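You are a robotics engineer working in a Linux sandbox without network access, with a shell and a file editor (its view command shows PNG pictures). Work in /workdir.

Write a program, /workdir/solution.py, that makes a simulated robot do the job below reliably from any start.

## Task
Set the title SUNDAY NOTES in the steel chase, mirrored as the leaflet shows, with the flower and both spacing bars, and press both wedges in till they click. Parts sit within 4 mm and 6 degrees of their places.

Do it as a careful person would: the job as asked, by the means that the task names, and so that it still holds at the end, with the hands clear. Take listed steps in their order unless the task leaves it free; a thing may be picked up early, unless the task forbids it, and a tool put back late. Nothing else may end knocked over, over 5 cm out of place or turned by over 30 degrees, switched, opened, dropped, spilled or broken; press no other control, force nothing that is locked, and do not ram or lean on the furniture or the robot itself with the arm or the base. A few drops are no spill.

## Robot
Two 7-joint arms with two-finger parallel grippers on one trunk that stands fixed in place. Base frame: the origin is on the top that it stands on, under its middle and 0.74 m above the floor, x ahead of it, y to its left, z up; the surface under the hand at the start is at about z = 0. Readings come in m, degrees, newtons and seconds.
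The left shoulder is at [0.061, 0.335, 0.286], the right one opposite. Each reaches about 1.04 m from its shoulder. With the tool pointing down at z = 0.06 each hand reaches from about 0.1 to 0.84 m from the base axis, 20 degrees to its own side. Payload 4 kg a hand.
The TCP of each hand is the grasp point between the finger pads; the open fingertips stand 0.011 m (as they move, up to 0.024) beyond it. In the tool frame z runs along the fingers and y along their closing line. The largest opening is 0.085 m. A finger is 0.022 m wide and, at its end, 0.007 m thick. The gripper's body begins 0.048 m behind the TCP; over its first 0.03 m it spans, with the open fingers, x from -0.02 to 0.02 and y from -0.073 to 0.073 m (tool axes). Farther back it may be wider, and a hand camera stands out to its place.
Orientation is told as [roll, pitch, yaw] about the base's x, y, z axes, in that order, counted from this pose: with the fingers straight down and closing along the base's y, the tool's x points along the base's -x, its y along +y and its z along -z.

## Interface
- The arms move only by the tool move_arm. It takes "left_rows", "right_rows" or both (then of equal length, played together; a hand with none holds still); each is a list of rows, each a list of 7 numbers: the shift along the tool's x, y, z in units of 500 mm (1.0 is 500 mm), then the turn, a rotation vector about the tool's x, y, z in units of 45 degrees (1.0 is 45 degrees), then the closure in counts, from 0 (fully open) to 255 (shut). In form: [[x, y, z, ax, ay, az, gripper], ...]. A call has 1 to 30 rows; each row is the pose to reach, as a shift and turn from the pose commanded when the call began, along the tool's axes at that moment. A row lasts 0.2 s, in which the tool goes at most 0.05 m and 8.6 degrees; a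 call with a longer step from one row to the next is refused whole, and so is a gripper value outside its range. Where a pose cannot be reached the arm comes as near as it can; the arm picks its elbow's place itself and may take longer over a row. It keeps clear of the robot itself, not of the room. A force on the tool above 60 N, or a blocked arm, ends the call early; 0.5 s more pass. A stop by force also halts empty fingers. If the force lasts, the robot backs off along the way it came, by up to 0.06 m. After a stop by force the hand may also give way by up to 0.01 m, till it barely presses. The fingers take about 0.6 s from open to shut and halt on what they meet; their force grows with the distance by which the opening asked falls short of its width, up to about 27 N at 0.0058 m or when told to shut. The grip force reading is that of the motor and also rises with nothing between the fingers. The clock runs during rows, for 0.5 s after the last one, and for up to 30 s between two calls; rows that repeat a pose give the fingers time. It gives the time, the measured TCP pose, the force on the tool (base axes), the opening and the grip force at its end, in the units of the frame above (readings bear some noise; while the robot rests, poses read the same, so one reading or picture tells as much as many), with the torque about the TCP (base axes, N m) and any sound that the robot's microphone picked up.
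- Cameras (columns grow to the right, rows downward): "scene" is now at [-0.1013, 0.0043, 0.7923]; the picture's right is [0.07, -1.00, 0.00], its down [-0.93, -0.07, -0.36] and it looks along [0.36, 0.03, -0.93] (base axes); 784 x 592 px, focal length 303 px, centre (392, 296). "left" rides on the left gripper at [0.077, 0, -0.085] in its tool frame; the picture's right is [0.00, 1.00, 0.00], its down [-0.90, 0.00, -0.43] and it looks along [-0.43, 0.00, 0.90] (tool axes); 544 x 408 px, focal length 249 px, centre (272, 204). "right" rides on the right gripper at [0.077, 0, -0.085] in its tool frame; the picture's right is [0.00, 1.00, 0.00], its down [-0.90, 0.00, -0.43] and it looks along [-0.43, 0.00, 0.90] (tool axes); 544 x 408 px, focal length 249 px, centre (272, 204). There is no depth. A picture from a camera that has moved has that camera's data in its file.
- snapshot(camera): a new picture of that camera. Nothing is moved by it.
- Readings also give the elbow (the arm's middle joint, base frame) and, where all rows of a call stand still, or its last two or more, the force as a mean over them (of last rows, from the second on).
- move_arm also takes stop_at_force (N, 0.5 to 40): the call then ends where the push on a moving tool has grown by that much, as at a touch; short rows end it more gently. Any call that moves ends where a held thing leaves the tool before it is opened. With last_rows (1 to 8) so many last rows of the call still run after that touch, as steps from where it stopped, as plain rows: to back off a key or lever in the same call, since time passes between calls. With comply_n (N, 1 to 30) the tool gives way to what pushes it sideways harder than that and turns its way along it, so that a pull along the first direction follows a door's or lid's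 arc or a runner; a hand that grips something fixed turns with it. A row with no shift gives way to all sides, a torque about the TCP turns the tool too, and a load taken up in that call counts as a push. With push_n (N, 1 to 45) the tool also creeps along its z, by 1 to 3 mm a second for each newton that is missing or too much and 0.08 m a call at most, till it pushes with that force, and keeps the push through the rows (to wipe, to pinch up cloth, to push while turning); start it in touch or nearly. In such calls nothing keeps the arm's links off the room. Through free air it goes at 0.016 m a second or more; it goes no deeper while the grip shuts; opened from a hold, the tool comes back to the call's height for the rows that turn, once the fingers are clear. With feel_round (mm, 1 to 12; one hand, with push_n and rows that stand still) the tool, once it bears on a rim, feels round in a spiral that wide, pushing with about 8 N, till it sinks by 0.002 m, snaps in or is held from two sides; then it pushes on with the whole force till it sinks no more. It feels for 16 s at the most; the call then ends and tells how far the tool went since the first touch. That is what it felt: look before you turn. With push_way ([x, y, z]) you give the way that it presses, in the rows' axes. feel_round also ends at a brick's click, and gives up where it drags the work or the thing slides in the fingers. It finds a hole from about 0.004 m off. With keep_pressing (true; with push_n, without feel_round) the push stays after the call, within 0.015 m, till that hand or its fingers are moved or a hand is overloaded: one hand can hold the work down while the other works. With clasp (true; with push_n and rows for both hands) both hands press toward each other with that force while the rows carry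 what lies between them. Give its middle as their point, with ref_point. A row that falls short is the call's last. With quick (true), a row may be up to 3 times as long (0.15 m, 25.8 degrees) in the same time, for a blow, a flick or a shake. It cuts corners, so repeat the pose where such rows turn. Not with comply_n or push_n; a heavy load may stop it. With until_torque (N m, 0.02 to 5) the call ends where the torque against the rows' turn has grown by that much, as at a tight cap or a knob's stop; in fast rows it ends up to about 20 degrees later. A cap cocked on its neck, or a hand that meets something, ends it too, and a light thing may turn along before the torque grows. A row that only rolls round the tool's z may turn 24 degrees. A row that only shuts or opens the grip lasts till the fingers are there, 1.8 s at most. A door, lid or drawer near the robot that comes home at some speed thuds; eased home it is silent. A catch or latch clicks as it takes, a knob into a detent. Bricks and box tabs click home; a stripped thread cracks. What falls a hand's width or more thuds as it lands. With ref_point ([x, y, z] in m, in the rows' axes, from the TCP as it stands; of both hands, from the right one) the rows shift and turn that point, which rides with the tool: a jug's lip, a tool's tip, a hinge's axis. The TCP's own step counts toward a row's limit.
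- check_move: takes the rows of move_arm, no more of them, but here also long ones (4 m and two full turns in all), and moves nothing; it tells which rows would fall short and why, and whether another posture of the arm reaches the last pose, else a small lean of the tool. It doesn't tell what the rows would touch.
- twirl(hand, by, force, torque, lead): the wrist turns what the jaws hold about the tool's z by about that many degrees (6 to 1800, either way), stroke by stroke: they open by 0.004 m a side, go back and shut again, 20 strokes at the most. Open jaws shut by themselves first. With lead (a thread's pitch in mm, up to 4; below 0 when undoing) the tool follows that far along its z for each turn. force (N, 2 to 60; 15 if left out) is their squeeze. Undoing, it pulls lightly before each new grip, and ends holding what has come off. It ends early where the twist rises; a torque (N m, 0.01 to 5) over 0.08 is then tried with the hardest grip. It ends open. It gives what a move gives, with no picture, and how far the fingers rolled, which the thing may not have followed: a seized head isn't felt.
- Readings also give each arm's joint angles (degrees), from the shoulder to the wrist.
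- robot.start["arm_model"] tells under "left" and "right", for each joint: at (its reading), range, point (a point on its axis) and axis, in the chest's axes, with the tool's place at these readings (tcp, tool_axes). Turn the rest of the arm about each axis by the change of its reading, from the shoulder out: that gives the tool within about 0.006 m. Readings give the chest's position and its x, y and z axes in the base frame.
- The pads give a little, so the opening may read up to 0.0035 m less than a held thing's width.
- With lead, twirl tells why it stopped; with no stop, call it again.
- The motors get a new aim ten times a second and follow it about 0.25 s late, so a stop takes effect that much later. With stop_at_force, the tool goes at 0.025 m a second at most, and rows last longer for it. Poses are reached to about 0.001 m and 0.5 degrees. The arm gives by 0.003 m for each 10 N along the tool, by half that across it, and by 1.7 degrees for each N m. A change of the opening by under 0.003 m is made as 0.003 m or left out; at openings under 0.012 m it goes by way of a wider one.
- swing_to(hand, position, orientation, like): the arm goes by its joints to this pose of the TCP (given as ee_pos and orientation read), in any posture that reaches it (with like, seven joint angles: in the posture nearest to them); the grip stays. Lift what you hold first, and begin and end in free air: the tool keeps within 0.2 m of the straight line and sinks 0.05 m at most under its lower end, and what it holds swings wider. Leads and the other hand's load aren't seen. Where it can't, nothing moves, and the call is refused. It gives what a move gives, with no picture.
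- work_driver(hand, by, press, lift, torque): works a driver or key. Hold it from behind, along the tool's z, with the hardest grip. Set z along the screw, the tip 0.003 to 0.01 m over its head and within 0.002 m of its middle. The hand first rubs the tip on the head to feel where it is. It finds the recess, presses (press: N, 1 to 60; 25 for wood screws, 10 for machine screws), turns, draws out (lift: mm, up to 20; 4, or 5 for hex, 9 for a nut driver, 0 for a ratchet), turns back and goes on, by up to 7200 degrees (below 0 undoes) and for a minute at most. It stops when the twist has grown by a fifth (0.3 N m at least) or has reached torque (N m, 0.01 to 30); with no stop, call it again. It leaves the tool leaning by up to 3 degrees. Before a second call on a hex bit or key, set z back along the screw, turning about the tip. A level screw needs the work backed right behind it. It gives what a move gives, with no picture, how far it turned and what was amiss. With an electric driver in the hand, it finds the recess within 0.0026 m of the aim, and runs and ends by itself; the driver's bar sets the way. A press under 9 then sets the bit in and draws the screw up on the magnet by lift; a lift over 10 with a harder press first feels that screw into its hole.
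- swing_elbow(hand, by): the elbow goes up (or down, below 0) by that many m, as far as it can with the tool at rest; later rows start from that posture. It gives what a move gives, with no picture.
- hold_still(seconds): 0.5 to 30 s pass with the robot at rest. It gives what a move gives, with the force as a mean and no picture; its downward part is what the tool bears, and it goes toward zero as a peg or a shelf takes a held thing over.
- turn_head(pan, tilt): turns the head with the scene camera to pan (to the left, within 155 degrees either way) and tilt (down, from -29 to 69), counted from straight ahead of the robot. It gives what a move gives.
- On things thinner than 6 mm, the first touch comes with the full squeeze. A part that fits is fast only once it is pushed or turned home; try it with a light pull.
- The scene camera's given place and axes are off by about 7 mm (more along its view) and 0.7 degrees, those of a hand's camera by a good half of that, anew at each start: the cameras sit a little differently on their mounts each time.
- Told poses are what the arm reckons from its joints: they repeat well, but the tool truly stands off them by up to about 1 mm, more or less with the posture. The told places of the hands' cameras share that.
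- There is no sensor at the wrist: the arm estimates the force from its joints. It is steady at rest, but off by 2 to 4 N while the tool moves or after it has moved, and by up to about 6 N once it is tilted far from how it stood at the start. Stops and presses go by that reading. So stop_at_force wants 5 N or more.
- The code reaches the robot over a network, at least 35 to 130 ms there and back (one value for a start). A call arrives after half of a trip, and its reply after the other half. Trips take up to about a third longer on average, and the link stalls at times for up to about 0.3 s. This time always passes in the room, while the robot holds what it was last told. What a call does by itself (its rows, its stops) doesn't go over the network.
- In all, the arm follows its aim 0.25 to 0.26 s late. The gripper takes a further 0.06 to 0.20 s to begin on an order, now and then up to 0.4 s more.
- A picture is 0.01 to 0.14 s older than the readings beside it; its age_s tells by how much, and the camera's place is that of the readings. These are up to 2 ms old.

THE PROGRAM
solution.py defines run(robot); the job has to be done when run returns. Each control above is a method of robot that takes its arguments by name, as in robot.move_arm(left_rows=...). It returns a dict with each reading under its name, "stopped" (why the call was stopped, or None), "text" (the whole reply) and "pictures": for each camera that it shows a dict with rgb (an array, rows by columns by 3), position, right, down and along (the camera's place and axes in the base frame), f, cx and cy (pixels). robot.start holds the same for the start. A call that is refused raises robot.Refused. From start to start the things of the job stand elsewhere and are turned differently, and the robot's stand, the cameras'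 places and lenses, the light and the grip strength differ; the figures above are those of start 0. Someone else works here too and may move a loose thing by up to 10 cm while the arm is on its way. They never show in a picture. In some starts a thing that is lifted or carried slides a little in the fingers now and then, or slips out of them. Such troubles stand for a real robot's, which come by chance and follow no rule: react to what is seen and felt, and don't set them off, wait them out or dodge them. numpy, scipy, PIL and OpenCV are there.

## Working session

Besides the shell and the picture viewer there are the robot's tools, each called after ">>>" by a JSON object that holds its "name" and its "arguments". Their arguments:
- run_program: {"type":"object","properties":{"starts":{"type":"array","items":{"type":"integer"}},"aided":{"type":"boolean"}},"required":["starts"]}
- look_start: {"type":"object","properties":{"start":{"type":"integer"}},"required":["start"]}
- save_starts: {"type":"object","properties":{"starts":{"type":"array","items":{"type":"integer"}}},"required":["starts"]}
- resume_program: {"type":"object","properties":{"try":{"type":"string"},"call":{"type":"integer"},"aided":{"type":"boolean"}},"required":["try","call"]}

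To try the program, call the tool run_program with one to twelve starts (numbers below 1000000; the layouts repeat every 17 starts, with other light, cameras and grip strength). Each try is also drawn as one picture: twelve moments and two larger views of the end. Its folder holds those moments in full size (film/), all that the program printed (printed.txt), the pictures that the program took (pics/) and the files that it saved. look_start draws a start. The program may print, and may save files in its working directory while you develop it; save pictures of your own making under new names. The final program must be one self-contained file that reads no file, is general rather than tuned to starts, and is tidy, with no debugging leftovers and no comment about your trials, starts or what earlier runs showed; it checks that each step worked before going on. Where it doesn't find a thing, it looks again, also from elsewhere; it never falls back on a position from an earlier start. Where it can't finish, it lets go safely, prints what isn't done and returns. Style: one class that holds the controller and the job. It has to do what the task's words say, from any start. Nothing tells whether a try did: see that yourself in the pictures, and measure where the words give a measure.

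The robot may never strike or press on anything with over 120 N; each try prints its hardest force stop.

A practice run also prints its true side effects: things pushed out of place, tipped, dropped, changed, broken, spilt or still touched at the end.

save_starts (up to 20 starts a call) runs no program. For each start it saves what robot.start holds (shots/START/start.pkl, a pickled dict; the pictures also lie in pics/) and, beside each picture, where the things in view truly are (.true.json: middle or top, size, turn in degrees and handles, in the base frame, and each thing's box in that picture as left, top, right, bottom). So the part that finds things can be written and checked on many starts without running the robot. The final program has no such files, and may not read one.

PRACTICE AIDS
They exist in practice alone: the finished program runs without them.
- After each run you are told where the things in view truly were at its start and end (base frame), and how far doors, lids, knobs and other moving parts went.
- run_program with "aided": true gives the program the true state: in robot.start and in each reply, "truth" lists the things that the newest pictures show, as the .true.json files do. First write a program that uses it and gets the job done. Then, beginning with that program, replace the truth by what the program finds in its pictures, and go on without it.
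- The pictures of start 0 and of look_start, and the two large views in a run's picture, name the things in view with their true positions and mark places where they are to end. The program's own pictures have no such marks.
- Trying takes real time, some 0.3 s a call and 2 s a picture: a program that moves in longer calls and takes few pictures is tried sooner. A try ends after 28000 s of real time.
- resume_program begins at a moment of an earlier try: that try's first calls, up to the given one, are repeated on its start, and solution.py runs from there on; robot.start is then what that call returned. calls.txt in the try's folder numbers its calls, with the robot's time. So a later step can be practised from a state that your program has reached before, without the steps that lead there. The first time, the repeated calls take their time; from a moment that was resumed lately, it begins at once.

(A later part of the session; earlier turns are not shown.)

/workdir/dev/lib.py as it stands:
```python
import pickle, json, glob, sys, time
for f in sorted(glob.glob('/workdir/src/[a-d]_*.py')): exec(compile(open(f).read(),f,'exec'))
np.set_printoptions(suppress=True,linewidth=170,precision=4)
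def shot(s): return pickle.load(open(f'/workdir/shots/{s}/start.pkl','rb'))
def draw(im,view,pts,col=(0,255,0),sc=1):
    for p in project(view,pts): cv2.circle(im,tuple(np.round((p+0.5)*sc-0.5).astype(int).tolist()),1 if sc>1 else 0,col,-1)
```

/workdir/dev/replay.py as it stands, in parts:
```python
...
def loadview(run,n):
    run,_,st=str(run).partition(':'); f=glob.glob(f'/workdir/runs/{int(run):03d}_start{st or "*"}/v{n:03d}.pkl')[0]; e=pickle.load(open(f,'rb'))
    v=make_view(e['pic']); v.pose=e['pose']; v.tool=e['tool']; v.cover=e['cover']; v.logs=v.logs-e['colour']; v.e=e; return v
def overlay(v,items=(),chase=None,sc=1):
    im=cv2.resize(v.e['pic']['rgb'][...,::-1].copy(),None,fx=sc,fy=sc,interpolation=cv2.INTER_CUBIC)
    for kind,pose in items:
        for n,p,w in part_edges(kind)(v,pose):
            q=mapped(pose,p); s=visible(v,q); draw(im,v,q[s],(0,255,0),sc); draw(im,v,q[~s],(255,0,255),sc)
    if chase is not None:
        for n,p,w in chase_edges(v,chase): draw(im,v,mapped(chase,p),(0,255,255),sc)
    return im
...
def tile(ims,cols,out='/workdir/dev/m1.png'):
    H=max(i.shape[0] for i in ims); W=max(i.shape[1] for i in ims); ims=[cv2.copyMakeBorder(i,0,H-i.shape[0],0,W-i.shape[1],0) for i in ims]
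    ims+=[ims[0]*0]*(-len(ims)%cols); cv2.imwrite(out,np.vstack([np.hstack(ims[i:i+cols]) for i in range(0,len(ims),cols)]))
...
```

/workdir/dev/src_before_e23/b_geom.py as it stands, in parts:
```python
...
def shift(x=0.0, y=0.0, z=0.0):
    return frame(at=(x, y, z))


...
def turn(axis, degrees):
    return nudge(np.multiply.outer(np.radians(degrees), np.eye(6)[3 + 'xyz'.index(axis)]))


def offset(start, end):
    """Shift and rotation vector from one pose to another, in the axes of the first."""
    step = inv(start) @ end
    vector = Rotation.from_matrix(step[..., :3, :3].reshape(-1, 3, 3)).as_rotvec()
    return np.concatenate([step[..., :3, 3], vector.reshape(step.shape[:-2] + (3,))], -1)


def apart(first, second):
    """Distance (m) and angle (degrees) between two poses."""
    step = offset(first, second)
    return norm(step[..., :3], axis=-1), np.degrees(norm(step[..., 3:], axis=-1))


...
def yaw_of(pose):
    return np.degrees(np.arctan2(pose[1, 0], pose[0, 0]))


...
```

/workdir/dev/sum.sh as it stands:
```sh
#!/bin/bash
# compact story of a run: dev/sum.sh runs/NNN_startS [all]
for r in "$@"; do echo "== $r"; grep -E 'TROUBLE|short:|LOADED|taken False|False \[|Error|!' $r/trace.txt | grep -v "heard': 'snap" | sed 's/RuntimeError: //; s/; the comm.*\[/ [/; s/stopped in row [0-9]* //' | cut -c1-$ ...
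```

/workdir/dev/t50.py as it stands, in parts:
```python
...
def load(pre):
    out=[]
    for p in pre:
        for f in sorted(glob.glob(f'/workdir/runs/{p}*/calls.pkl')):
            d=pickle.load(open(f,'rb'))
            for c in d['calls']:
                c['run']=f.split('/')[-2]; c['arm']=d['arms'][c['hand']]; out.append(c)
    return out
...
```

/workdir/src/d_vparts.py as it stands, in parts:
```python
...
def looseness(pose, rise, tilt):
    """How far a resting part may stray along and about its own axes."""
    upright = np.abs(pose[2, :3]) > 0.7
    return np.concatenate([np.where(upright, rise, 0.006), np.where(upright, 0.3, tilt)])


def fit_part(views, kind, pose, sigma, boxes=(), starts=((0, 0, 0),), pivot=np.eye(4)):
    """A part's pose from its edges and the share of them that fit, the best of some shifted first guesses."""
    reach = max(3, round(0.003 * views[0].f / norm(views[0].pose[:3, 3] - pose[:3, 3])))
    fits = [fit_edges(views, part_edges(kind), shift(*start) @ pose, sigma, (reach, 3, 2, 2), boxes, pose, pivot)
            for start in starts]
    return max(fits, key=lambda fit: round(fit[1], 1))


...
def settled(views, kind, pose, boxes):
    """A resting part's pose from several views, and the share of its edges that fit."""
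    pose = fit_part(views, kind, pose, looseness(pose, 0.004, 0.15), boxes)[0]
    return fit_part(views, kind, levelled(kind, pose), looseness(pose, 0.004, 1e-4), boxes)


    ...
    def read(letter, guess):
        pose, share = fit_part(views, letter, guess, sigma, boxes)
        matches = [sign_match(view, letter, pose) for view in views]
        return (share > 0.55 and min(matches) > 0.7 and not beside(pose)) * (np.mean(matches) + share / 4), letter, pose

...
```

>>> {"name": "run_program", "arguments": {"starts": [191,192,193,194,195,196], "aided": true}}

```text
start 191: the program ran to its end; ended at 1786 s after 1141 calls; force stops 0; side effects: none; picture: runs/053_start191/film.png
truly, at the start (base frame, m): letter s block middle [0.04, 0.109, 0.012], turned 32.0 degrees; letter u block middle [0.552, -0.065, 0.012], turned -77.0 degrees; letter n block middle [0.204, 0.02, 0.017], turned -73.0 degrees; letter d block middle [0.912, 0.028, 0.014], turned -61.0 degrees; letter a block middle [0.728, -0.07, 0.012], turned -80.0 degrees; letter y block middle [0.186, -0.068, 0.012], turned 46.0 degrees; spacing bar middle [0.658, 0.248, 0.007], turned 170.0 degrees; letter n block middle [0.813, 0.024, 0.017], turned -166.0 degrees; letter o block middle [0.361, -0.12, 0.012], turned 91.0 degrees; letter t block middle [0.545, -0.147, 0.012], turned 17.0 degrees; letter e block middle [0.745, 0.094, 0.017], turned -132.0 degrees; letter s block middle [0.87, -0.111, 0.012], turned -97.0 degrees; flower block middle [0.106, 0.025, 0.015], turned 114.0 degrees; spacing bar middle [0.359, -0.066, 0.007], turned 5.0 degrees; locking wedge middle [0.198, -0.131, 0.009], turned -134.0 degrees; locking wedge middle [0.616, 0.166, 0.009],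 turned -36.0 degrees
truly, at the end (base frame, m): letter s block middle [0.432, 0.01, 0.016], turned 0.0 degrees; letter u block middle [0.453, 0.01, 0.016], turned 180.0 degrees; letter n block middle [0.477, 0.01, 0.016], turned 180.0 degrees; letter d block middle [0.5, 0.01, 0.016], turned 180.0 degrees; letter a block middle [0.523, 0.01, 0.016], turned -180.0 degrees; letter y block middle [0.547, 0.01, 0.016], turned -180.0 degrees; spacing bar middle [0.5, 0.035, 0.011], turned 0.0 degrees; letter n block middle [0.435, 0.06, 0.016], turned 180.0 degrees; letter o block middle [0.459, 0.06, 0.016], turned 180.0 degrees; letter t block middle [0.482, 0.06, 0.016], turned 180.0 degrees; letter e block middle [0.504, 0.06, 0.016], turned -180.0 degrees; letter s block middle [0.523, 0.06, 0.016], turned 0.0 degrees; flower block middle [0.545, 0.061, 0.016], turned 0.0 degrees; spacing bar middle [0.5, 0.086, 0.011], turned -180.0 degrees; locking wedge middle [0.568, 0.061, 0.021], turned -180.0 degrees; locking wedge middle [0.568, 0.011, 0.021], turned 0.0 degrees
Trouble: the N does not sit in its place
Trouble: the wedge does not click
Trouble: the block is not in the left hand
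Trouble: no hand can take the bar
Trouble: stopped in row 4 (left hand): the held thing left the tool; the commanded pose is now the measured one
The title is set, and both wedges have clicked.
truth of 16 worst mm/yaw/tilt [1.6 0.1 0. ] clicks 2
seated 16 time 1786 pictures 231 cpu 595

start 192: the program ran to its end; ended at 983 s after 665 calls; force stops 0; side effects: none; picture: runs/053_start192/film.png
truly, at the start (base frame, m): letter s block middle [0.304, -0.089, 0.012], turned -135.0 degrees; letter u block middle [0.911, -0.065, 0.012], turned 60.0 degrees; letter n block middle [0.578, 0.047, 0.016], turned 98.0 degrees; letter d block middle [0.709, 0.169, 0.012], turned -137.0 degrees; letter a block middle [0.646, 0.162, 0.012], turned 92.0 degrees; letter y block middle [0.503, -0.093, 0.012], turned 108.0 degrees; spacing bar middle [0.907, -0.127, 0.007], turned -174.0 degrees; letter n block middle [0.727, 0.292, 0.012], turned -43.0 degrees; letter o block middle [0.451, -0.08, 0.012], turned -161.0 degrees; letter t block middle [0.436, 0.236, 0.012], turned 148.0 degrees; letter e block middle [0.893, 0.021, 0.017], turned 109.0 degrees; letter s block middle [1.016, 0.064, 0.012], turned 89.0 degrees; flower block middle [0.248, 0.12, 0.017], turned 37.0 degrees; spacing bar middle [0.163, -0.073, 0.007], turned 58.0 degrees; locking wedge middle [0.366, -0.143, 0.009], turned 128.0 degrees; locking wedge middle [0.65, -0.083, 0.009], turned 99.0 degrees
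truly, at the end (base frame, m): letter s block middle [0.532, 0.01, 0.016], turned -180.0 degrees; letter u block middle [0.553, 0.01, 0.016], turned -180.0 degrees; letter n block middle [0.577, 0.01, 0.016], turned -180.0 degrees; letter d block middle [0.601, 0.01, 0.016], turned -180.0 degrees; letter a block middle [0.623, 0.01, 0.016], turned -180.0 degrees; letter y block middle [0.647, 0.01, 0.016], turned -180.0 degrees; spacing bar middle [0.6, 0.035, 0.011], turned 0.0 degrees; letter n block middle [0.536, 0.06, 0.016], turned 180.0 degrees; letter o block middle [0.56, 0.06, 0.016], turned -180.0 degrees; letter t block middle [0.583, 0.06, 0.016], turned -180.0 degrees; letter e block middle [0.604, 0.061, 0.016], turned -180.0 degrees; letter s block middle [0.623, 0.061, 0.016], turned -180.0 degrees; flower block middle [0.645, 0.06, 0.016], turned 0.0 degrees; spacing bar middle [0.6, 0.086, 0.011], turned -180.0 degrees; locking wedge middle [0.668, 0.061, 0.021], turned -180.0 degrees; locking wedge middle [0.668, 0.011, 0.021], turned 0.0 degrees
Trouble: the N does not sit in its place
Trouble: the wedge is not in the left hand
The title is set, and both wedges have clicked.
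truth of 16 worst mm/yaw/tilt [3.  0.4 0. ] clicks 2
seated 16 time  983 pictures 129 cpu 158

start 193: the program ran to its end; ended at 925 s after 645 calls; force stops 0; side effects: none; picture: runs/053_start193/film.png
truly, at the start (base frame, m): letter s block middle [0.137, 0.055, 0.012], turned -140.0 degrees; letter u block middle [0.194, 0.253, 0.012], turned 152.0 degrees; letter n block middle [0.169, -0.21, 0.012], turned -96.0 degrees; letter d block middle [0.2, 0.484, 0.011], turned 177.0 degrees; letter y block middle [0.579, -0.15, 0.012], turned 9.0 degrees; spacing bar middle [0.521, 0.447, 0.007], turned -129.0 degrees; letter n block middle [0.262, 0.358, 0.017], turned 108.0 degrees; letter o block middle [0.318, -0.135, 0.017], turned -45.0 degrees; letter t block middle [0.136, 0.123, 0.012], turned 155.0 degrees; letter e block middle [0.299, 0.159, 0.016], turned 113.0 degrees; letter s block middle [0.186, 0.317, 0.012], turned 63.0 degrees; flower block middle [0.152, -0.125, 0.012], turned -64.0 degrees; spacing bar middle [0.433, -0.255, 0.007], turned -114.0 degrees; locking wedge middle [0.429, 0.101, 0.009], turned -176.0 degrees; locking wedge middle [0.405, 0.212, 0.009], turned 96.0 degrees; leaflet middle [0.609, 0.115, 0.133], turned -103.0 degrees
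truly, at the end (base frame, m): letter s block middle [0.29, 0.173, 0.016], turned 90.0 degrees; letter u block middle [0.34, 0.103, 0.016], turned -90.0 degrees; letter n block middle [0.29, 0.085, 0.016], turned -90.0 degrees; letter d block middle [0.34, 0.151, 0.016], turned -90.0 degrees; letter a block middle [0.34, 0.173, 0.016], turned -90.0 degrees; letter y block middle [0.34, 0.197, 0.016], turned -90.0 degrees; spacing bar middle [0.315, 0.15, 0.011], turned -90.0 degrees; letter n block middle [0.34, 0.127, 0.016], turned -90.0 degrees; letter o block middle [0.29, 0.109, 0.016], turned -90.0 degrees; letter t block middle [0.29, 0.132, 0.016], turned -90.0 degrees; letter e block middle [0.29, 0.153, 0.016], turned -90.0 degrees; letter s block middle [0.34, 0.082, 0.016], turned -90.0 degrees; flower block middle [0.29, 0.195, 0.016], turned 90.0 degrees; spacing bar middle [0.265, 0.15, 0.011], turned -90.0 degrees; locking wedge middle [0.289, 0.218, 0.021], turned 90.0 degrees; locking wedge middle [0.339, 0.218, 0.021], turned 90.0 degrees
Trouble: the N does not sit in its place
The title is set, and both wedges have clicked.
truth of 16 worst mm/yaw/tilt [1.2 0.2 0. ] clicks 2
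seated 16 time  925 pictures 126 cpu 136

start 194: the program ran to its end; ended at 899 s after 641 calls; force stops 0; side effects: none; picture: runs/053_start194/film.png
truly, at the start (base frame, m): letter s block middle [0.215, -0.091, 0.012], turned 85.0 degrees; letter u block middle [0.484, -0.053, 0.012], turned -82.0 degrees; letter n block middle [0.038, 0.13, 0.012], turned 36.0 degrees; letter d block middle [0.712, 0.233, 0.012], turned 7.0 degrees; letter a block middle [0.944, 0.031, 0.012], turned 152.0 degrees; letter y block middle [0.221, -0.143, 0.012], turned -95.0 degrees; spacing bar middle [0.843, -0.178, 0.007], turned -61.0 degrees; letter n block middle [0.668, -0.085, 0.015], turned -148.0 degrees; letter o block middle [0.101, -0.071, 0.012], turned -64.0 degrees; letter t block middle [0.537, 0.022, 0.016], turned 37.0 degrees; letter e block middle [0.719, 0.083, 0.017], turned 111.0 degrees; letter s block middle [0.776, 0.046, 0.017], turned 112.0 degrees; flower block middle [0.252, 0.207, 0.012], turned -111.0 degrees; spacing bar middle [0.374, -0.067, 0.007], turned 72.0 degrees; locking wedge middle [0.567, -0.097, 0.009], turned -56.0 degrees; locking wedge middle [0.471, 0.21, 0.009], turned 122.0 degrees
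truly, at the end (base frame, m): letter s block middle [0.432, 0.01, 0.016], turned 0.0 degrees; letter u block middle [0.453, 0.01, 0.016], turned 180.0 degrees; letter n block middle [0.435, 0.06, 0.016], turned -180.0 degrees; letter d block middle [0.5, 0.01, 0.016], turned 180.0 degrees; letter a block middle [0.523, 0.01, 0.016], turned -180.0 degrees; letter y block middle [0.546, 0.01, 0.016], turned -180.0 degrees; spacing bar middle [0.5, 0.086, 0.011], turned -180.0 degrees; letter n block middle [0.477, 0.01, 0.016], turned 180.0 degrees; letter o block middle [0.459, 0.06, 0.016], turned 0.0 degrees; letter t block middle [0.482, 0.06, 0.016], turned -180.0 degrees; letter e block middle [0.503, 0.06, 0.016], turned -180.0 degrees; letter s block middle [0.522, 0.06, 0.016], turned 0.0 degrees; flower block middle [0.545, 0.06, 0.016], turned 0.0 degrees; spacing bar middle [0.5, 0.035, 0.011], turned -180.0 degrees; locking wedge middle [0.568, 0.011, 0.021], turned 0.0 degrees; locking wedge middle [0.568, 0.061, 0.021], turned 0.0 degrees
Trouble: stopped in row 7 (right hand): the held thing left the tool; the commanded pose is now the measured one
Trouble: the N does not sit in its place
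Trouble: stopped in row 7 (left hand): the held thing left the tool; the commanded pose is now the measured one
The title is set, and both wedges have clicked.
truth of 16 worst mm/yaw/tilt [1.2 0.2 0. ] clicks 2
seated 16 time  898 pictures 124 cpu 127

start 195: the program ran to its end; ended at 923 s after 655 calls; force stops 1, the hardest at 60 N; side effects: none; picture: runs/053_start195/film.png
truly, at the start (base frame, m): letter s block middle [0.164, -0.047, 0.012], turned 82.0 degrees; letter u block middle [0.429, 0.102, 0.012], turned 83.0 degrees; letter n block middle [0.25, 0.004, 0.016], turned -22.0 degrees; letter d block middle [0.223, 0.487, 0.015], turned -77.0 degrees; letter a block middle [0.325, 0.176, 0.012], turned -96.0 degrees; letter y block middle [0.464, -0.067, 0.012], turned -25.0 degrees; spacing bar middle [0.525, 0.368, 0.007], turned 125.0 degrees; letter n block middle [0.312, 0.279, 0.015], turned -136.0 degrees; letter o block middle [0.403, -0.105, 0.012], turned 42.0 degrees; letter t block middle [0.387, -0.049, 0.012], turned -28.0 degrees; letter e block middle [0.423, 0.173, 0.012], turned -133.0 degrees; letter s block middle [0.161, 0.326, 0.015], turned 168.0 degrees; flower block middle [0.101, -0.115, 0.012], turned -137.0 degrees; spacing bar middle [0.449, -0.256, 0.007], turned 114.0 degrees; locking wedge middle [0.371, 0.038, 0.009], turned 18.0 degrees; locking wedge middle [0.103, 0.065, 0.009], turned 41.0 degrees
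truly, at the end (base frame, m): letter s block middle [0.29, -0.018, 0.016], turned -90.0 degrees; letter u block middle [0.29, 0.003, 0.016], turned -90.0 degrees; letter n block middle [0.29, 0.027, 0.016], turned -90.0 degrees; letter d block middle [0.29, 0.051, 0.016], turned -90.0 degrees; letter a block middle [0.29, 0.073, 0.016], turned -90.0 degrees; letter y block middle [0.29, 0.096, 0.016], turned -90.0 degrees; spacing bar middle [0.265, 0.05, 0.011], turned 90.0 degrees; letter n block middle [0.24, -0.015, 0.016], turned -90.0 degrees; letter o block middle [0.24, 0.009, 0.016], turned 90.0 degrees; letter t block middle [0.24, 0.032, 0.016], turned -90.0 degrees; letter e block middle [0.24, 0.053, 0.016], turned -90.0 degrees; letter s block middle [0.239, 0.073, 0.016], turned -90.0 degrees; flower block middle [0.239, 0.095, 0.016], turned -90.0 degrees; spacing bar middle [0.214, 0.05, 0.011], turned 90.0 degrees; locking wedge middle [0.289, 0.118, 0.021], turned 90.0 degrees; locking wedge middle [0.239, 0.118, 0.021], turned 91.0 degrees
Trouble: the N does not sit in its place
Trouble: the bar is not in the right hand
Trouble: the N does not sit in its place
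Trouble: the arm fell short
Trouble: the arm fell short
The title is set, and both wedges have clicked.
truth of 16 worst mm/yaw/tilt [1.4 1.1 0. ] clicks 2
seated 16 time  923 pictures 130 cpu 142

start 196: the program ran to its end; ended at 848 s after 582 calls; force stops 0; side effects: none; picture: runs/053_start196/film.png
truly, at the start (base frame, m): letter s block middle [0.238, -0.361, 0.017], turned 5.0 degrees; letter u block middle [0.305, -0.041, 0.016], turned 49.0 degrees; letter n block middle [0.229, -0.189, 0.012], turned -111.0 degrees; letter d block middle [0.196, 0.051, 0.012], turned -126.0 degrees; letter a block middle [0.297, 0.156, 0.017], turned 99.0 degrees; letter y block middle [0.445, -0.19, 0.012], turned 90.0 degrees; spacing bar middle [0.239, 0.366, 0.007], turned -167.0 degrees; letter n block middle [0.476, 0.257, 0.012], turned -86.0 degrees; letter o block middle [0.496, -0.052, 0.012], turned 13.0 degrees; letter t block middle [0.408, -0.09, 0.012], turned -4.0 degrees; letter e block middle [0.44, -0.031, 0.012], turned -126.0 degrees; letter s block middle [0.176, -0.106, 0.012], turned -13.0 degrees; flower block middle [0.497, -0.231, 0.012], turned -59.0 degrees; spacing bar middle [0.539, -0.33, 0.007], turned 135.0 degrees; locking wedge middle [0.114, 0.0, 0.009], turned 26.0 degrees; locking wedge middle [0.452, 0.078, 0.009], turned 179.0 degrees
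truly, at the end (base frame, m): letter s block middle [0.29, -0.028, 0.016], turned -90.0 degrees; letter u block middle [0.34, -0.097, 0.016], turned -90.0 degrees; letter n block middle [0.34, -0.072, 0.016], turned -90.0 degrees; letter d block middle [0.34, -0.049, 0.016], turned -90.0 degrees; letter a block middle [0.34, -0.027, 0.016], turned -90.0 degrees; letter y block middle [0.34, -0.003, 0.016], turned -90.0 degrees; spacing bar middle [0.264, -0.05, 0.011], turned -90.0 degrees; letter n block middle [0.29, -0.115, 0.016], turned -90.0 degrees; letter o block middle [0.29, -0.091, 0.016], turned -90.0 degrees; letter t block middle [0.29, -0.068, 0.016], turned -90.0 degrees; letter e block middle [0.29, -0.047, 0.016], turned -90.0 degrees; letter s block middle [0.34, -0.118, 0.016], turned 90.0 degrees; flower block middle [0.289, -0.005, 0.016], turned -90.0 degrees; spacing bar middle [0.315, -0.05, 0.011], turned 90.0 degrees; locking wedge middle [0.289, 0.018, 0.021], turned -91.0 degrees; locking wedge middle [0.339, 0.018, 0.021], turned -90.0 degrees
Trouble: the N does not sit in its place
The title is set, and both wedges have clicked.
truth of 16 worst mm/yaw/tilt [2.2 1.4 0. ] clicks 2
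seated 16 time  848 pictures 116 cpu 133
```

```bash
cd /workdir && N=30 W=200 dev/sum.sh runs/053_start195 runs/053_start191; grep -n -B12 -A14 'force on the tool\|60 N\|overload' runs/053_start195/trace.txt | cut -c1-220 | head -80
```

```text
== runs/053_start195
 158   v23 sits N False [-0.8  0.  -0.3] [   2.1    0.7 -179.8] 0.82 0.76
 158 TROUBLE the N does not sit in its place ['advance', 'set_part', 'set_part']
 338    ! move_arm (right hand): the force on the tool passed its limit  
 338 TROUBLE the bar is not in the right hand ['advance', 'take', 'take', 'take', 'check_grip']
 385    ! move_arm (left hand): the force on the tool changed by as much 
 426   v63 sits N False [-1.  -0.3  0.2] [  -1.2   -0.1 -179.2] 0.93 0.85
 426 TROUBLE the N does not sit in its place ['advance', 'set_part', 'set_part']
     short: [ 3.8 -0.7 -4.5] [ 72.7  56.  -14.4  61.7  10.6  57.6 -95.5] [ 0.4 -0.1 -0.8] [('stops so far', '1, the hardest at 60 N'), ('right hand out of reach, approached as far as the arm can', "ro
 564 TROUBLE the arm fell short ['advance', 'take', 'take', 'take', 'go']
     short: [  0.7   6.2 -10.2] [ 71.2  54.9 -17.4  60.9  11.9  61.3 -95.8] [-0.4 -0.8 -0.4] [('stops so far', '1, the hardest at 60 N'), ('right hand out of reach, approached as far as the arm can', 
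 579 TROUBLE the arm fell short ['advance', 'take', 'take', 'take', 'go']
     short: [-5.3 -0.  -2.2] [  69.9   38.2    0.8  106.4   -5.9   29.4 -153.7] [-0.6  7.9 -0.5] [('stops so far', '1, the hardest at 60 N'), ('right hand out of reach, approached as far as the arm ca
 783    ! move_arm (right hand): the force on the tool changed by as muc 
 907    ! move_arm (left hand): the force on the tool changed by as much 
== runs/053_start191
 122   v18 sits N False [-1.5 -0.  -0.5] [   2.4    1.1 -179.6] 0.85 0.73
 122 TROUBLE the N does not sit in its place ['advance', 'set_part', 'set_part']
     short: [-5.1 -0.6 -1.9] [ 25.4  56.4 -25.3  70.2  31.2  54.8 122.7] [7.4 2.5 0.4] []
     short: [ 5.   0.3 -1.6] [ 31.4  46.6   7.3  86.8  -3.8  41.1 -24. ] [ 7.4  2.9 -0.1] []
 700 TROUBLE the wedge does not click ['advance', 'set_part', 'set_part', 'drive_in']
 877    ! move_arm (left hand): the force on the tool changed by as much 
 877 TROUBLE the block is not in the left hand ['advance', 'put_aside', 'put_aside', 'check_grip']
 997 TROUBLE no hand can take the bar ['advance']
1401    ! move_arm (left hand): the held thing left the tool; the comman 
1401 TROUBLE (left hand): the held thing left the tool ['advance', 'set_part', 'set_part', 'travel', 'sweep_to', 'go']
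1533   taken False v200 [486.2 184.3  11.8] tilt 0.0 width 47.2
1644    ! move_arm (left hand): the force on the tool changed by as much 
79- 299   taken True v46 [464.7 -66.6  11.5] tilt 0.0 width 32.0
80- 303   v47 load moved [-0.3  0.1 -0.6] [ 0.2 -0.6  0.1]
81- 303   v47 chase [ 0.1 -1.  -0.2] 0.03
82- 310   let go [-1.   0.2  0.5] [-0.1 -0.1 -0.2] force [-0.7 -1.1 -1.2]
83- 311   v48 sits Y True [-0.5 -0.1 -0.2] [-0.1  0.4 -0.1] 0.94 0.90
84- 316   v49 chase [ 0.4 -0.3  0.2] 0.07
85- 316 inspect v49 6 -> 6 [] worst mm 1.8 yaw 179.9 share 0.85 match 0.82
86- 316 examine bar [306.6 193.1   9.3] 0
87- 320   v50: wedge wedge O T * E N S bar? bar
88- 328   swing  left 5 s
89- 333 take bar right [306.4 193.9   7.4] SET lean 0 cost 1.5
90- 333   v51: wedge wedge O T * E N S bar? bar
91: 338    ! move_arm stopped in row 1 (right hand): the force on the tool passed its limit  
92- 338 TROUBLE RuntimeError: the bar is not in the right hand ['advance', 'take', 'take', 'take', 'check_grip']
93- 341 examine bar [306.9 193.4   9.4] 0
94- 344   v53: wedge wedge O T * E N S bar? bar? block?
95- 344 examine bar [-325.   269.1    9.2] 0
96- 350   v54: wedge wedge O T * E N S bar bar? block?
97- 358   swing  right 6 s
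98- 362 take bar left [-317.   271.3    7.7] SET lean 0 cost 1.9
99- 362   v55: wedge wedge O T * E N S bar bar? block?
100- 369   taken True v56 [525.2 368.    7.8] tilt 0.0 width 18.0
101- 374   v57 load moved [ 0.2 -0.  -0.2] [0.  0.1 0. ]
102- 374   v57 chase [ 0.1 -0.8 -0.1] 0.03
103- 376     at [-4.1 -8.4 25.6] [ 0.1 -0.1 -0. ] force [ 0.3  1.9 -0.4]
104- 377     at [-4.2 -8.1 16. ] [ 0.1 -0.1  0.1] force [ 1.1  1.2 -1.2]
105- 378     at [-4.1 -1.5 15.7] [ 0.1 -0.2  0.1] force [ 0.7  1.4 -0.8]
106- 380     felt [-4.7  0.1 16. ] -0.03 force [ 0.3 -3.1  0.3]
107- 381     at [-4.7 -0.2 15.7] [ 0.1  0.1 -0. ] force [ 0.9  0.4 -0.7]
108- 381     at [-3.9  0.1  8.5] [-0.1  5.8  0.1] force [0.4 1.1 0.8]
109- 382     at [-2.6 -0.2  7.4] [-0.1  5.7  0.1] force [0.4 1.5 1.2]
110: 385    ! move_arm stopped in row 9 (left hand): the force on the tool changed by as much 
111- 385     felt [ 0.9 -0.2  6.5] 0.20 force [ 0.   0.6 -0.7]
112- 386     at [ 0.9 -0.6  3.7] [ 0.2  2.  -0.2] force [-0.9  0.9  0.4]
113- 388   let go [ 0.9 -0.6  3.7] [ 0.2  2.  -0.2] force [-0.9  0.9  0.4]
114- 389   v58 sits bar True
115- 394   v59 chase [ 0.4 -0.6  0.4] -0.06
116- 394 inspect v59 7 -> 7 [] worst mm 2.1 yaw 180.0 share 0.87 match 0.82
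117- 403 take N left [-230.5   57.2   14.3] SET lean 22 cost 1.3
118- 403   v60: wedge wedge O T * E N S bar? block?
119- 411   taken True v61 [312.3 279.4  16.3] tilt 10.8 width 32.0
120- 418   v62 load moved [-0.9 -0.2 -0.9] [-0.4 -3.1 -0.2]
121- 418   v62 chase [ 0.  -0.4 -0. ] -0.02
122- 426   let go [-0.8  0.2  0.9] [ 0.2 -0.   0. ] force [ 0.5 -1.5 -1.5]
123- 426   v63 sits N False [-1.  -0.3  0.2] [  -1.2   -0.1 -179.2] 0.93 0.85
124- 426 TROUBLE RuntimeError: the N does not sit in its place ['advance', 'set_part', 'set_part']
--
149- 524   let go [-0.6 -0.1  0.5] [-0.3  0.1 -0.1] force [ 0.2 -1.1 -0.8]
150- 525   v80 sits T True [-0.7 -0.  -0.4] [0.1 0.4 0. ] 0.96 0.91
151- 529 take E left [-123.5  169.5    9.7] SET lean 0 cost 0.5
152- 529   v81: wedge wedge * E S bar?
153- 535   taken True v82 [423.3 172.9  10.5] tilt 0.0 width 32.0
154- 539   v83 load moved [-0.9  0.1  0.1] [ 0.1  0.6 -0. ]
155- 539   v83 chase [ 0.4 -0.7  0.1] 0.10
156- 547   let go [-1.1 -0.1  0.1] [ 0.  -0.   0.1] force [ 0.3  0.1 -1.6]
157- 548   v84 sits E True [-0.5 -0.2 -0.8] [-0.1 -0.3 -0.1] 0.91 0.87
158- 554   swing  left 5 s
159- 561 take S right [-275.5  -97.5   12.1] SET lean 10 cost 1.8
160- 561   v85: wedge wedge * S bar?
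161:     short: [ 3.8 -0.7 -4.5] [ 72.7  56.  -14.4  61.7  10.6  57.6 -95.5] [ 0.4 -0.1 -0.8] [('stops so far', '1, the hardest at 60 N'), ('right hand out of reach, approached as far as the arm can', "row 2 (row 2: the 
162- 564 TROUBLE RuntimeError: the arm fell short ['advance', 'take', 'take', 'take', 'go']
163- 565 examine S [-274.1  -92.4   14.5] 1
164- 572   v87: wedge wedge * S bar?
165- 578 take S right [-273.5  -93.1   13.4] SET lean 10 cost 1.9
166- 578   v88: wedge wedge * S bar?
167:     short: [  0.7   6.2 -10.2] [ 71.2  54.9 -17.4  60.9  11.9  61.3 -95.8] [-0.4 -0.8 -0.4] [('stops so far', '1, the hardest at 60 N'), ('right hand out of reach, approached as far as the arm can', "row 2 (row 2: t
168- 579 TROUBLE RuntimeError: the arm fell short ['advance', 'take', 'take', 'take', 'go']
169- 587 take S right [-273.5  -93.1   13.4] MOVE lean 30 cost 2.0
170- 587   v89: wedge wedge * S bar?
171- 594   taken True v90 [162.  325.2  14.5] tilt 13.8 width 32.4
172- 606   put aside [140.   70.   11.5]
173- 609 take S right [140.   70.   11.5] SET lean 10 cost 0.7
174- 609   v91: wedge wedge * bar? S
175- 616   taken True v92 [325.8 -89.6  12.3] tilt 0.0 width 32.0
176- 622   v93 load moved [-0.4  0.  -0.5] [-0.1  1.5 -0. ]
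177- 622   v93 chase [ 0.1  0.1 -0.1] 0.04
178- 630   let go [-0.9 -0.1  0.7] [0.  0.  0.2] force [-1.5 -1.8 -0.9]
179- 631   v94 sits S True [-0.6 -0.1  0.2] [ 0.1 -1.2 -0.2] 0.85 0.68
180- 635 take * right [ 165.3 -155.2   10.5] SET lean 20 cost 1.7
181- 635   v95: wedge wedge * bar?
```

```bash
cd /workdir && sed -n 117,148p runs/053_start195/trace.txt | cut -c1-200; ls runs/053_start195 | head -5; ls runs/053_start195/pics | sed -n 150,160p; grep -n ' 33[0-9]\.' runs/053_start195/calls.txt | cut -c1-400; cat dev/replay.py
```

```text
 403 take N left [-230.5   57.2   14.3] SET lean 22 cost 1.3
 403   v60: wedge wedge O T * E N S bar? block?
 411   taken True v61 [312.3 279.4  16.3] tilt 10.8 width 32.0
 418   v62 load moved [-0.9 -0.2 -0.9] [-0.4 -3.1 -0.2]
 418   v62 chase [ 0.  -0.4 -0. ] -0.02
 426   let go [-0.8  0.2  0.9] [ 0.2 -0.   0. ] force [ 0.5 -1.5 -1.5]
 426   v63 sits N False [-1.  -0.3  0.2] [  -1.2   -0.1 -179.2] 0.93 0.85
 426 TROUBLE RuntimeError: the N does not sit in its place ['advance', 'set_part', 'set_part']
 428 examine N [ 63.8 -15.   16.4] 0
 431   v64: wedge wedge O T * E S bar? block? N
 439   PUZZLE v64-67 N -> N True [ 64.7 -16.2  15.8] [0.0, -0.0, 1.0] tilt 0 ('true', 'N', array([ 64.7, -16.4,  15.9]), 0) cpu 4
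 446 take N left [ 64.7 -16.2  15.8] SET lean 0 cost 0.8
 446   v68: wedge wedge O T * E S bar? N
 454   taken True v69 [240.  -13.7  15.7] tilt 0.0 width 32.0
 460   v70 load moved [ 0.9  0.  -0.7] [-0.1 -1.1 -0.1]
 460   v70 chase [-0.1 -0.2 -0.3] 0.02
 468   let go [-0.8 -0.7  0.4] [-0.1 -0.1 -0.1] force [-0.4 -0.9 -0.5]
 469   v71 sits N True [-1.  -0.8 -0.3] [   1.4    0.8 -179.7] 0.94 0.73
 473   v72 chase [-0.5 -0.2  0.2] -0.06
 473 inspect v72 8 -> 8 [] worst mm 0.9 yaw 180.0 share 0.87 match 0.72
 479 take O left [156.5 147.8  10.4] SET lean 0 cost 0.6
 479   v73: wedge wedge O T * E S bar?
 486   taken True v74 [ 403.3 -104.3   10.5] tilt 0.0 width 32.0
 491   v75 load moved [0.2 0.  0.6] [-0.1 -0.7  0.2]
 491   v75 chase [-0.1 -0.7 -0.1] -0.09
 499   let go [-0.3  0.   0.7] [ 0.2 -0.1 -0.2] force [0.6 0.4 0. ]
 500   v76 sits O True [-1.1 -0.2 -0.1] [ 0.5 -0.3 -0.3] 0.9 0.89
 505 take T left [ 98.3 132.1  12.3] SET lean 0 cost 0.9
 505   v77: wedge wedge T * E S bar?
 512   taken True v78 [387.2 -47.6  11. ] tilt 0.0 width 32.0
 516   v79 load moved [-0.1  0.1  0.4] [0.3 0.2 0.1]
 516   v79 chase [ 0.4 -0.7 -0. ] 0.00
calls.pkl
calls.txt
film
film.png
p004.pkl
383_left.png
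386_left.json
386_left.png
388_left.json
388_left.png
397_left.json
397_left.png
405_left.json
405_left.png
408_left.json
408_left.png
236:236 332.7 s move_arm
237:237 332.7 s snapshot
238:238 334.2 s move_arm
239:239 334.3 s snapshot
240:240 335.1 s move_arm
241:241 337.1 s move_arm
242:242 338.3 s move_arm
243:243 339.7 s move_arm
exec(open('/workdir/dev/lib.py').read())
def loadview(run,n):
    run,_,st=str(run).partition(':'); f=glob.glob(f'/workdir/runs/{int(run):03d}_start{st or "*"}/v{n:03d}.pkl')[0]; e=pickle.load(open(f,'rb'))
    v=make_view(e['pic']); v.pose=e['pose']; v.tool=e['tool']; v.cover=e['cover']; v.logs=v.logs-e['colour']; v.e=e; return v
def overlay(v,items=(),chase=None,sc=1):
    im=cv2.resize(v.e['pic']['rgb'][...,::-1].copy(),None,fx=sc,fy=sc,interpolation=cv2.INTER_CUBIC)
    for kind,pose in items:
        for n,p,w in part_edges(kind)(v,pose):
            q=mapped(pose,p); s=visible(v,q); draw(im,v,q[s],(0,255,0),sc); draw(im,v,q[~s],(255,0,255),sc)
    if chase is not None:
        for n,p,w in chase_edges(v,chase): draw(im,v,mapped(chase,p),(0,255,255),sc)
    return im
def crop(v,items,at,half=45,sc=4):
    c=project(v,np.array([at]))[0]; im=overlay(v,items,None,sc); return cv2.getRectSubPix(im,(2*half*sc,2*half*sc),tuple((c*sc).tolist()))
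def tile(ims,cols,out='/workdir/dev/m1.png'):
    H=max(i.shape[0] for i in ims); W=max(i.shape[1] for i in ims); ims=[cv2.copyMakeBorder(i,0,H-i.shape[0],0,W-i.shape[1],0) for i in ims]
    ims+=[ims[0]*0]*(-len(ims)%cols); cv2.imwrite(out,np.vstack([np.hstack(ims[i:i+cols]) for i in range(0,len(ims),cols)]))
if __name__=='__main__' and sys.argv[0].endswith('replay.py'):
    run=sys.argv[1]; ims=[]
    for n in sys.argv[2:]:
        v=loadview(run,int(n)); items=[(p.kind,p.pose) for p in v.e['parts']]
        l=v.e['load'].get(v.e['camera'])
        if l: items.append((l.kind,v.tool@l.pose))
        im=overlay(v,items,v.e['chase']); cv2.putText(im,'v'+n,(3,14),0,0.5,(0,255,255)); ims.append(im)
    tile(ims,min(3,len(ims)))
```

```bash
cd /workdir && python dev/replay.py 53:195 50 51 52 53 60 63; python - <<'E'
import pickle,numpy as np
np.set_printoptions(suppress=True,precision=3,linewidth=200)
d=pickle.load(open('/workdir/runs/053_start195/calls.pkl','rb'))
for c in d['calls']:
    if 328<c['t']<342:
        print(round(c['t'],1),c['name'],c['hand'],c['stopped'],'j0',c['j0'],'j1',c['j1'],'aim',c['aim'][:3,3],{k:(np.array(v)[[0,-1]].round(3).tolist(),len(v)) if 'rows' in k else v for k,v in c['k'].items()})
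print(c['chase'])
E
```

```text
332.7 move_arm right None j0 [ 27.9   5.   -2.6  62.1   0.4 109.9   7.8] j1 [ 13.9  24.9  17.9 116.3 -11.3  40.5 -55. ] aim [ 0.356 -0.158  0.518] {'right_rows': ([[0.0, -0.0, 0.0, -0.0, -0.0, 0.0, 153.0], [-0.124, 0.357, 0.801, -0.055, -0.059, 2.312, 153.0]], 20)}
334.2 move_arm right None j0 [ 13.9  24.9  17.9 116.3 -11.3  40.5 -55. ] j1 [ 10.8  34.4  15.2 109.5 -15.4  38.9 -52.7] aim [ 0.436 -0.326  0.117] {'right_rows': ([[0.015, -0.042, 0.043, 0.0, -0.015, 0.013, 153.0], [0.029, -0.083, 0.085, 0.001, -0.031, 0.026, 153.0]], 2)}
335.1 move_arm right None j0 [ 10.8  34.4  15.2 109.5 -15.4  38.9 -52.7] j1 [ 13.2  34.7  16.3 111.3 -14.1  35.5 -54. ] aim [ 0.48  -0.322  0.074] {'right_rows': ([[-0.001, 0.003, 0.016, 0.001, 0.062, -0.03, 153.0], [-0.001, 0.003, 0.016, 0.001, 0.062, -0.03, 153.0]], 1)}
337.1 move_arm right None j0 [ 13.2  34.7  16.3 111.3 -14.1  35.5 -54. ] j1 [ 12.   38.4  14.7 112.4 -15.6  30.8 -52.7] aim [ 0.478 -0.322  0.066] {'right_rows': ([[-0.0, -0.0, 0.009, 0.0, 0.0, -0.0, 153.0], [-0.0, -0.0, 0.06, 0.0, 0.001, -0.001, 153.0]], 7), 'stop_at_force': 12}
338.3 move_arm right stopped in row 1 (right hand): the force on the tool passed its limit at 60 N (the readings are from after the stop); the commanded pose is now the measured one j0 [ 12.   38.4  14.7 112.4 -15.6  30.8 -52.7] j1 [ 12.8  38.2  15.3 112.3 -15.2  31.2 -53.4] aim [ 0.478 -0.322  0.036] {'right_rows': ([[0.0, 0.0, -0.0, -0.0, -0.0, 0.0, 255.0], [0.0, 0.0, -0.0, -0.0, -0.0, 0.0, 255.0]], 2)}
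339.7 move_arm right None j0 [ 12.8  38.2  15.3 112.3 -15.2  31.2 -53.4] j1 [ 12.8  38.2  15.3 112.3 -15.2  31.2 -53.4] aim [ 0.478 -0.322  0.036] {'right_rows': ([[0.0, 0.0, -0.0, -0.0, -0.0, 0.0, 177.0], [0.0, 0.0, -0.0, -0.0, -0.0, 0.0, 177.0]], 2)}
340.8 move_arm right None j0 [ 12.8  38.2  15.3 112.3 -15.2  31.2 -53.4] j1 [ 14.2  34.1  17.2 111.1 -13.5  36.4 -54.7] aim [ 0.478 -0.322  0.036] {'right_rows': ([[0.001, -0.0, -0.023, -0.0, -0.0, 0.0, 177.0], [0.002, -0.0, -0.068, -0.0, -0.0, 0.0, 177.0]], 3)}
[[-0.001  1.     0.     0.254]
 [-1.    -0.001  0.     0.05 ]
 [ 0.     0.     1.     0.   ]
 [ 0.     0.     0.     1.   ]]
```

View /workdir/dev/m1.png

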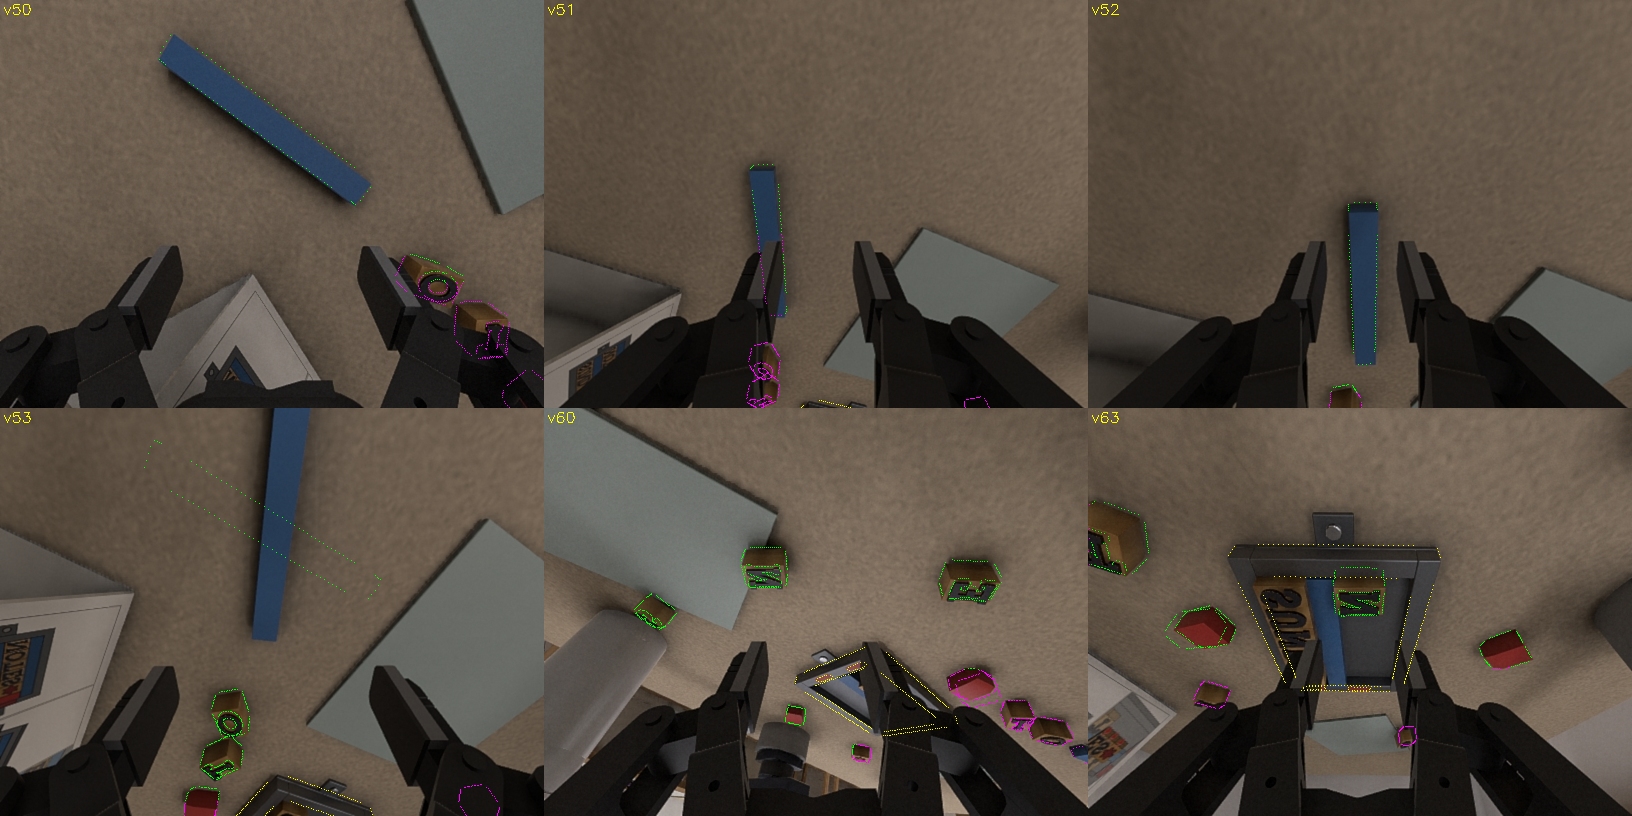

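```bash
cd /workdir && cat > dev/t69.py <<'E'
exec(open('/workdir/dev/replay.py').read().split("if __name__")[0])
vs=[loadview('53:195',51),loadview('53:195',52)]
e=vs[1].e; part=min([p for p in e['parts'] if p.kind=='bar'],key=lambda p:norm(p.pose[:3,3]-(0.449,-0.256,0)))
print(part.pose, yaw_of(part.pose))
T=shift(0.449,-0.256,0.007)@turn('z',114)
if apart(T,part.pose)[1]>90: T=T@turn('z',180)
pose=fit_part(vs[:1],'bar',part.pose,looseness(part.pose,0.002,0.05))[0]
print('first',offset(T,pose)*[1e3,1e3,1e3,57,57,57])
p1,s1=fit_part(vs,'bar',pose,looseness(pose,0.004,0.15)); print('free',offset(T,p1)*[1e3,1e3,1e3,57,57,57],s1)
p2,s2=settled(vs,'bar',pose,[]); print('settled',offset(T,p2)*[1e3,1e3,1e3,57,57,57],s2)
p3,s3=fit_part(vs,'bar',T,looseness(T,0.004,1e-4)); print('level',offset(T,p3)*[1e3,1e3,1e3,57,57,57],s3)
ims=[]
for v in vs:
    for P in (p2,p3):
        ims.append(overlay(v,[('bar',P)],None,3)[400:1200,500:1100])
tile(ims,4)
E
python dev/t69.py; sed -n '/^def fit_edges/,/^def /p' src/d_vision.py
```

```text
[[-0.409  -0.9126 -0.      0.449 ]
 [ 0.9126 -0.409   0.     -0.2558]
 [-0.      0.      1.      0.0075]
 [ 0.      0.      0.      1.    ]] 114.13965936900281
first [ 2.5165 -1.4671 -0.1531 -3.105  -1.9488  0.5194]
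free [-0.6412 -0.2721  3.2714 -7.924   0.9519  0.2892] 0.8561151079136691
settled [-0.1176  0.5439  2.8819 -0.0034  0.9784  0.3247] 0.7012987012987013
level [ 0.1696  0.5698  2.1147 -0.      0.0001  0.306 ] 0.6428571428571429
def fit_edges(views, model, pose, sigma, reaches, boxes=(), prior=None, pivot=np.eye(4)):
    """Moves a model till its edges lie on those in the pictures.

    model(view, pose) lists (tone, points, directions); sigma tells how far the pose may stray from the prior, along
    and about the axes of a pivot in the model. Returns the pose and the share of the points in sight that fit.
    """
    prior = pose if prior is None else prior
    for reach in reaches:
        sets, total = [], 0
        for view in views:
            for name, points, ways in model(view, pose):
                seen = visible(view, mapped(pose, points), boxes)
                if not seen.any():
                    continue
                pixels, normals, strength = find_edges(view, pose, name, points[seen], ways[seen], reach)
                clear = strength > WEAKEST_EDGE
                sets.append((view, points[seen][clear], pixels[clear], normals[clear]))
                total += seen.sum()
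        if total < 8:
            return pose, 0.0
        for _ in range(3):
            probed = np.concatenate([[pose], pose @ PROBES])
            misses = np.concatenate([((project(view, mapped(probed, points)) - pixels) * normals).sum(-1)
                                     for view, points, pixels, normals in sets], 1)
            strays = offset(prior @ pivot, probed @ pivot) / sigma
            weights = 1 / np.sqrt(1 + (misses[0] / max(0.5, reach / 4)) ** 2) / max(1.0, reach / 3)
            errors = np.concatenate([misses * weights, strays], 1)
            pose = pose @ nudge(-1e-5 * np.linalg.lstsq((errors[1:] - errors[0]).T, errors[0], rcond=None)[0])
    return pose, (np.abs(misses[0]) < 1.0).sum() / total


def camera_mount(view):
```

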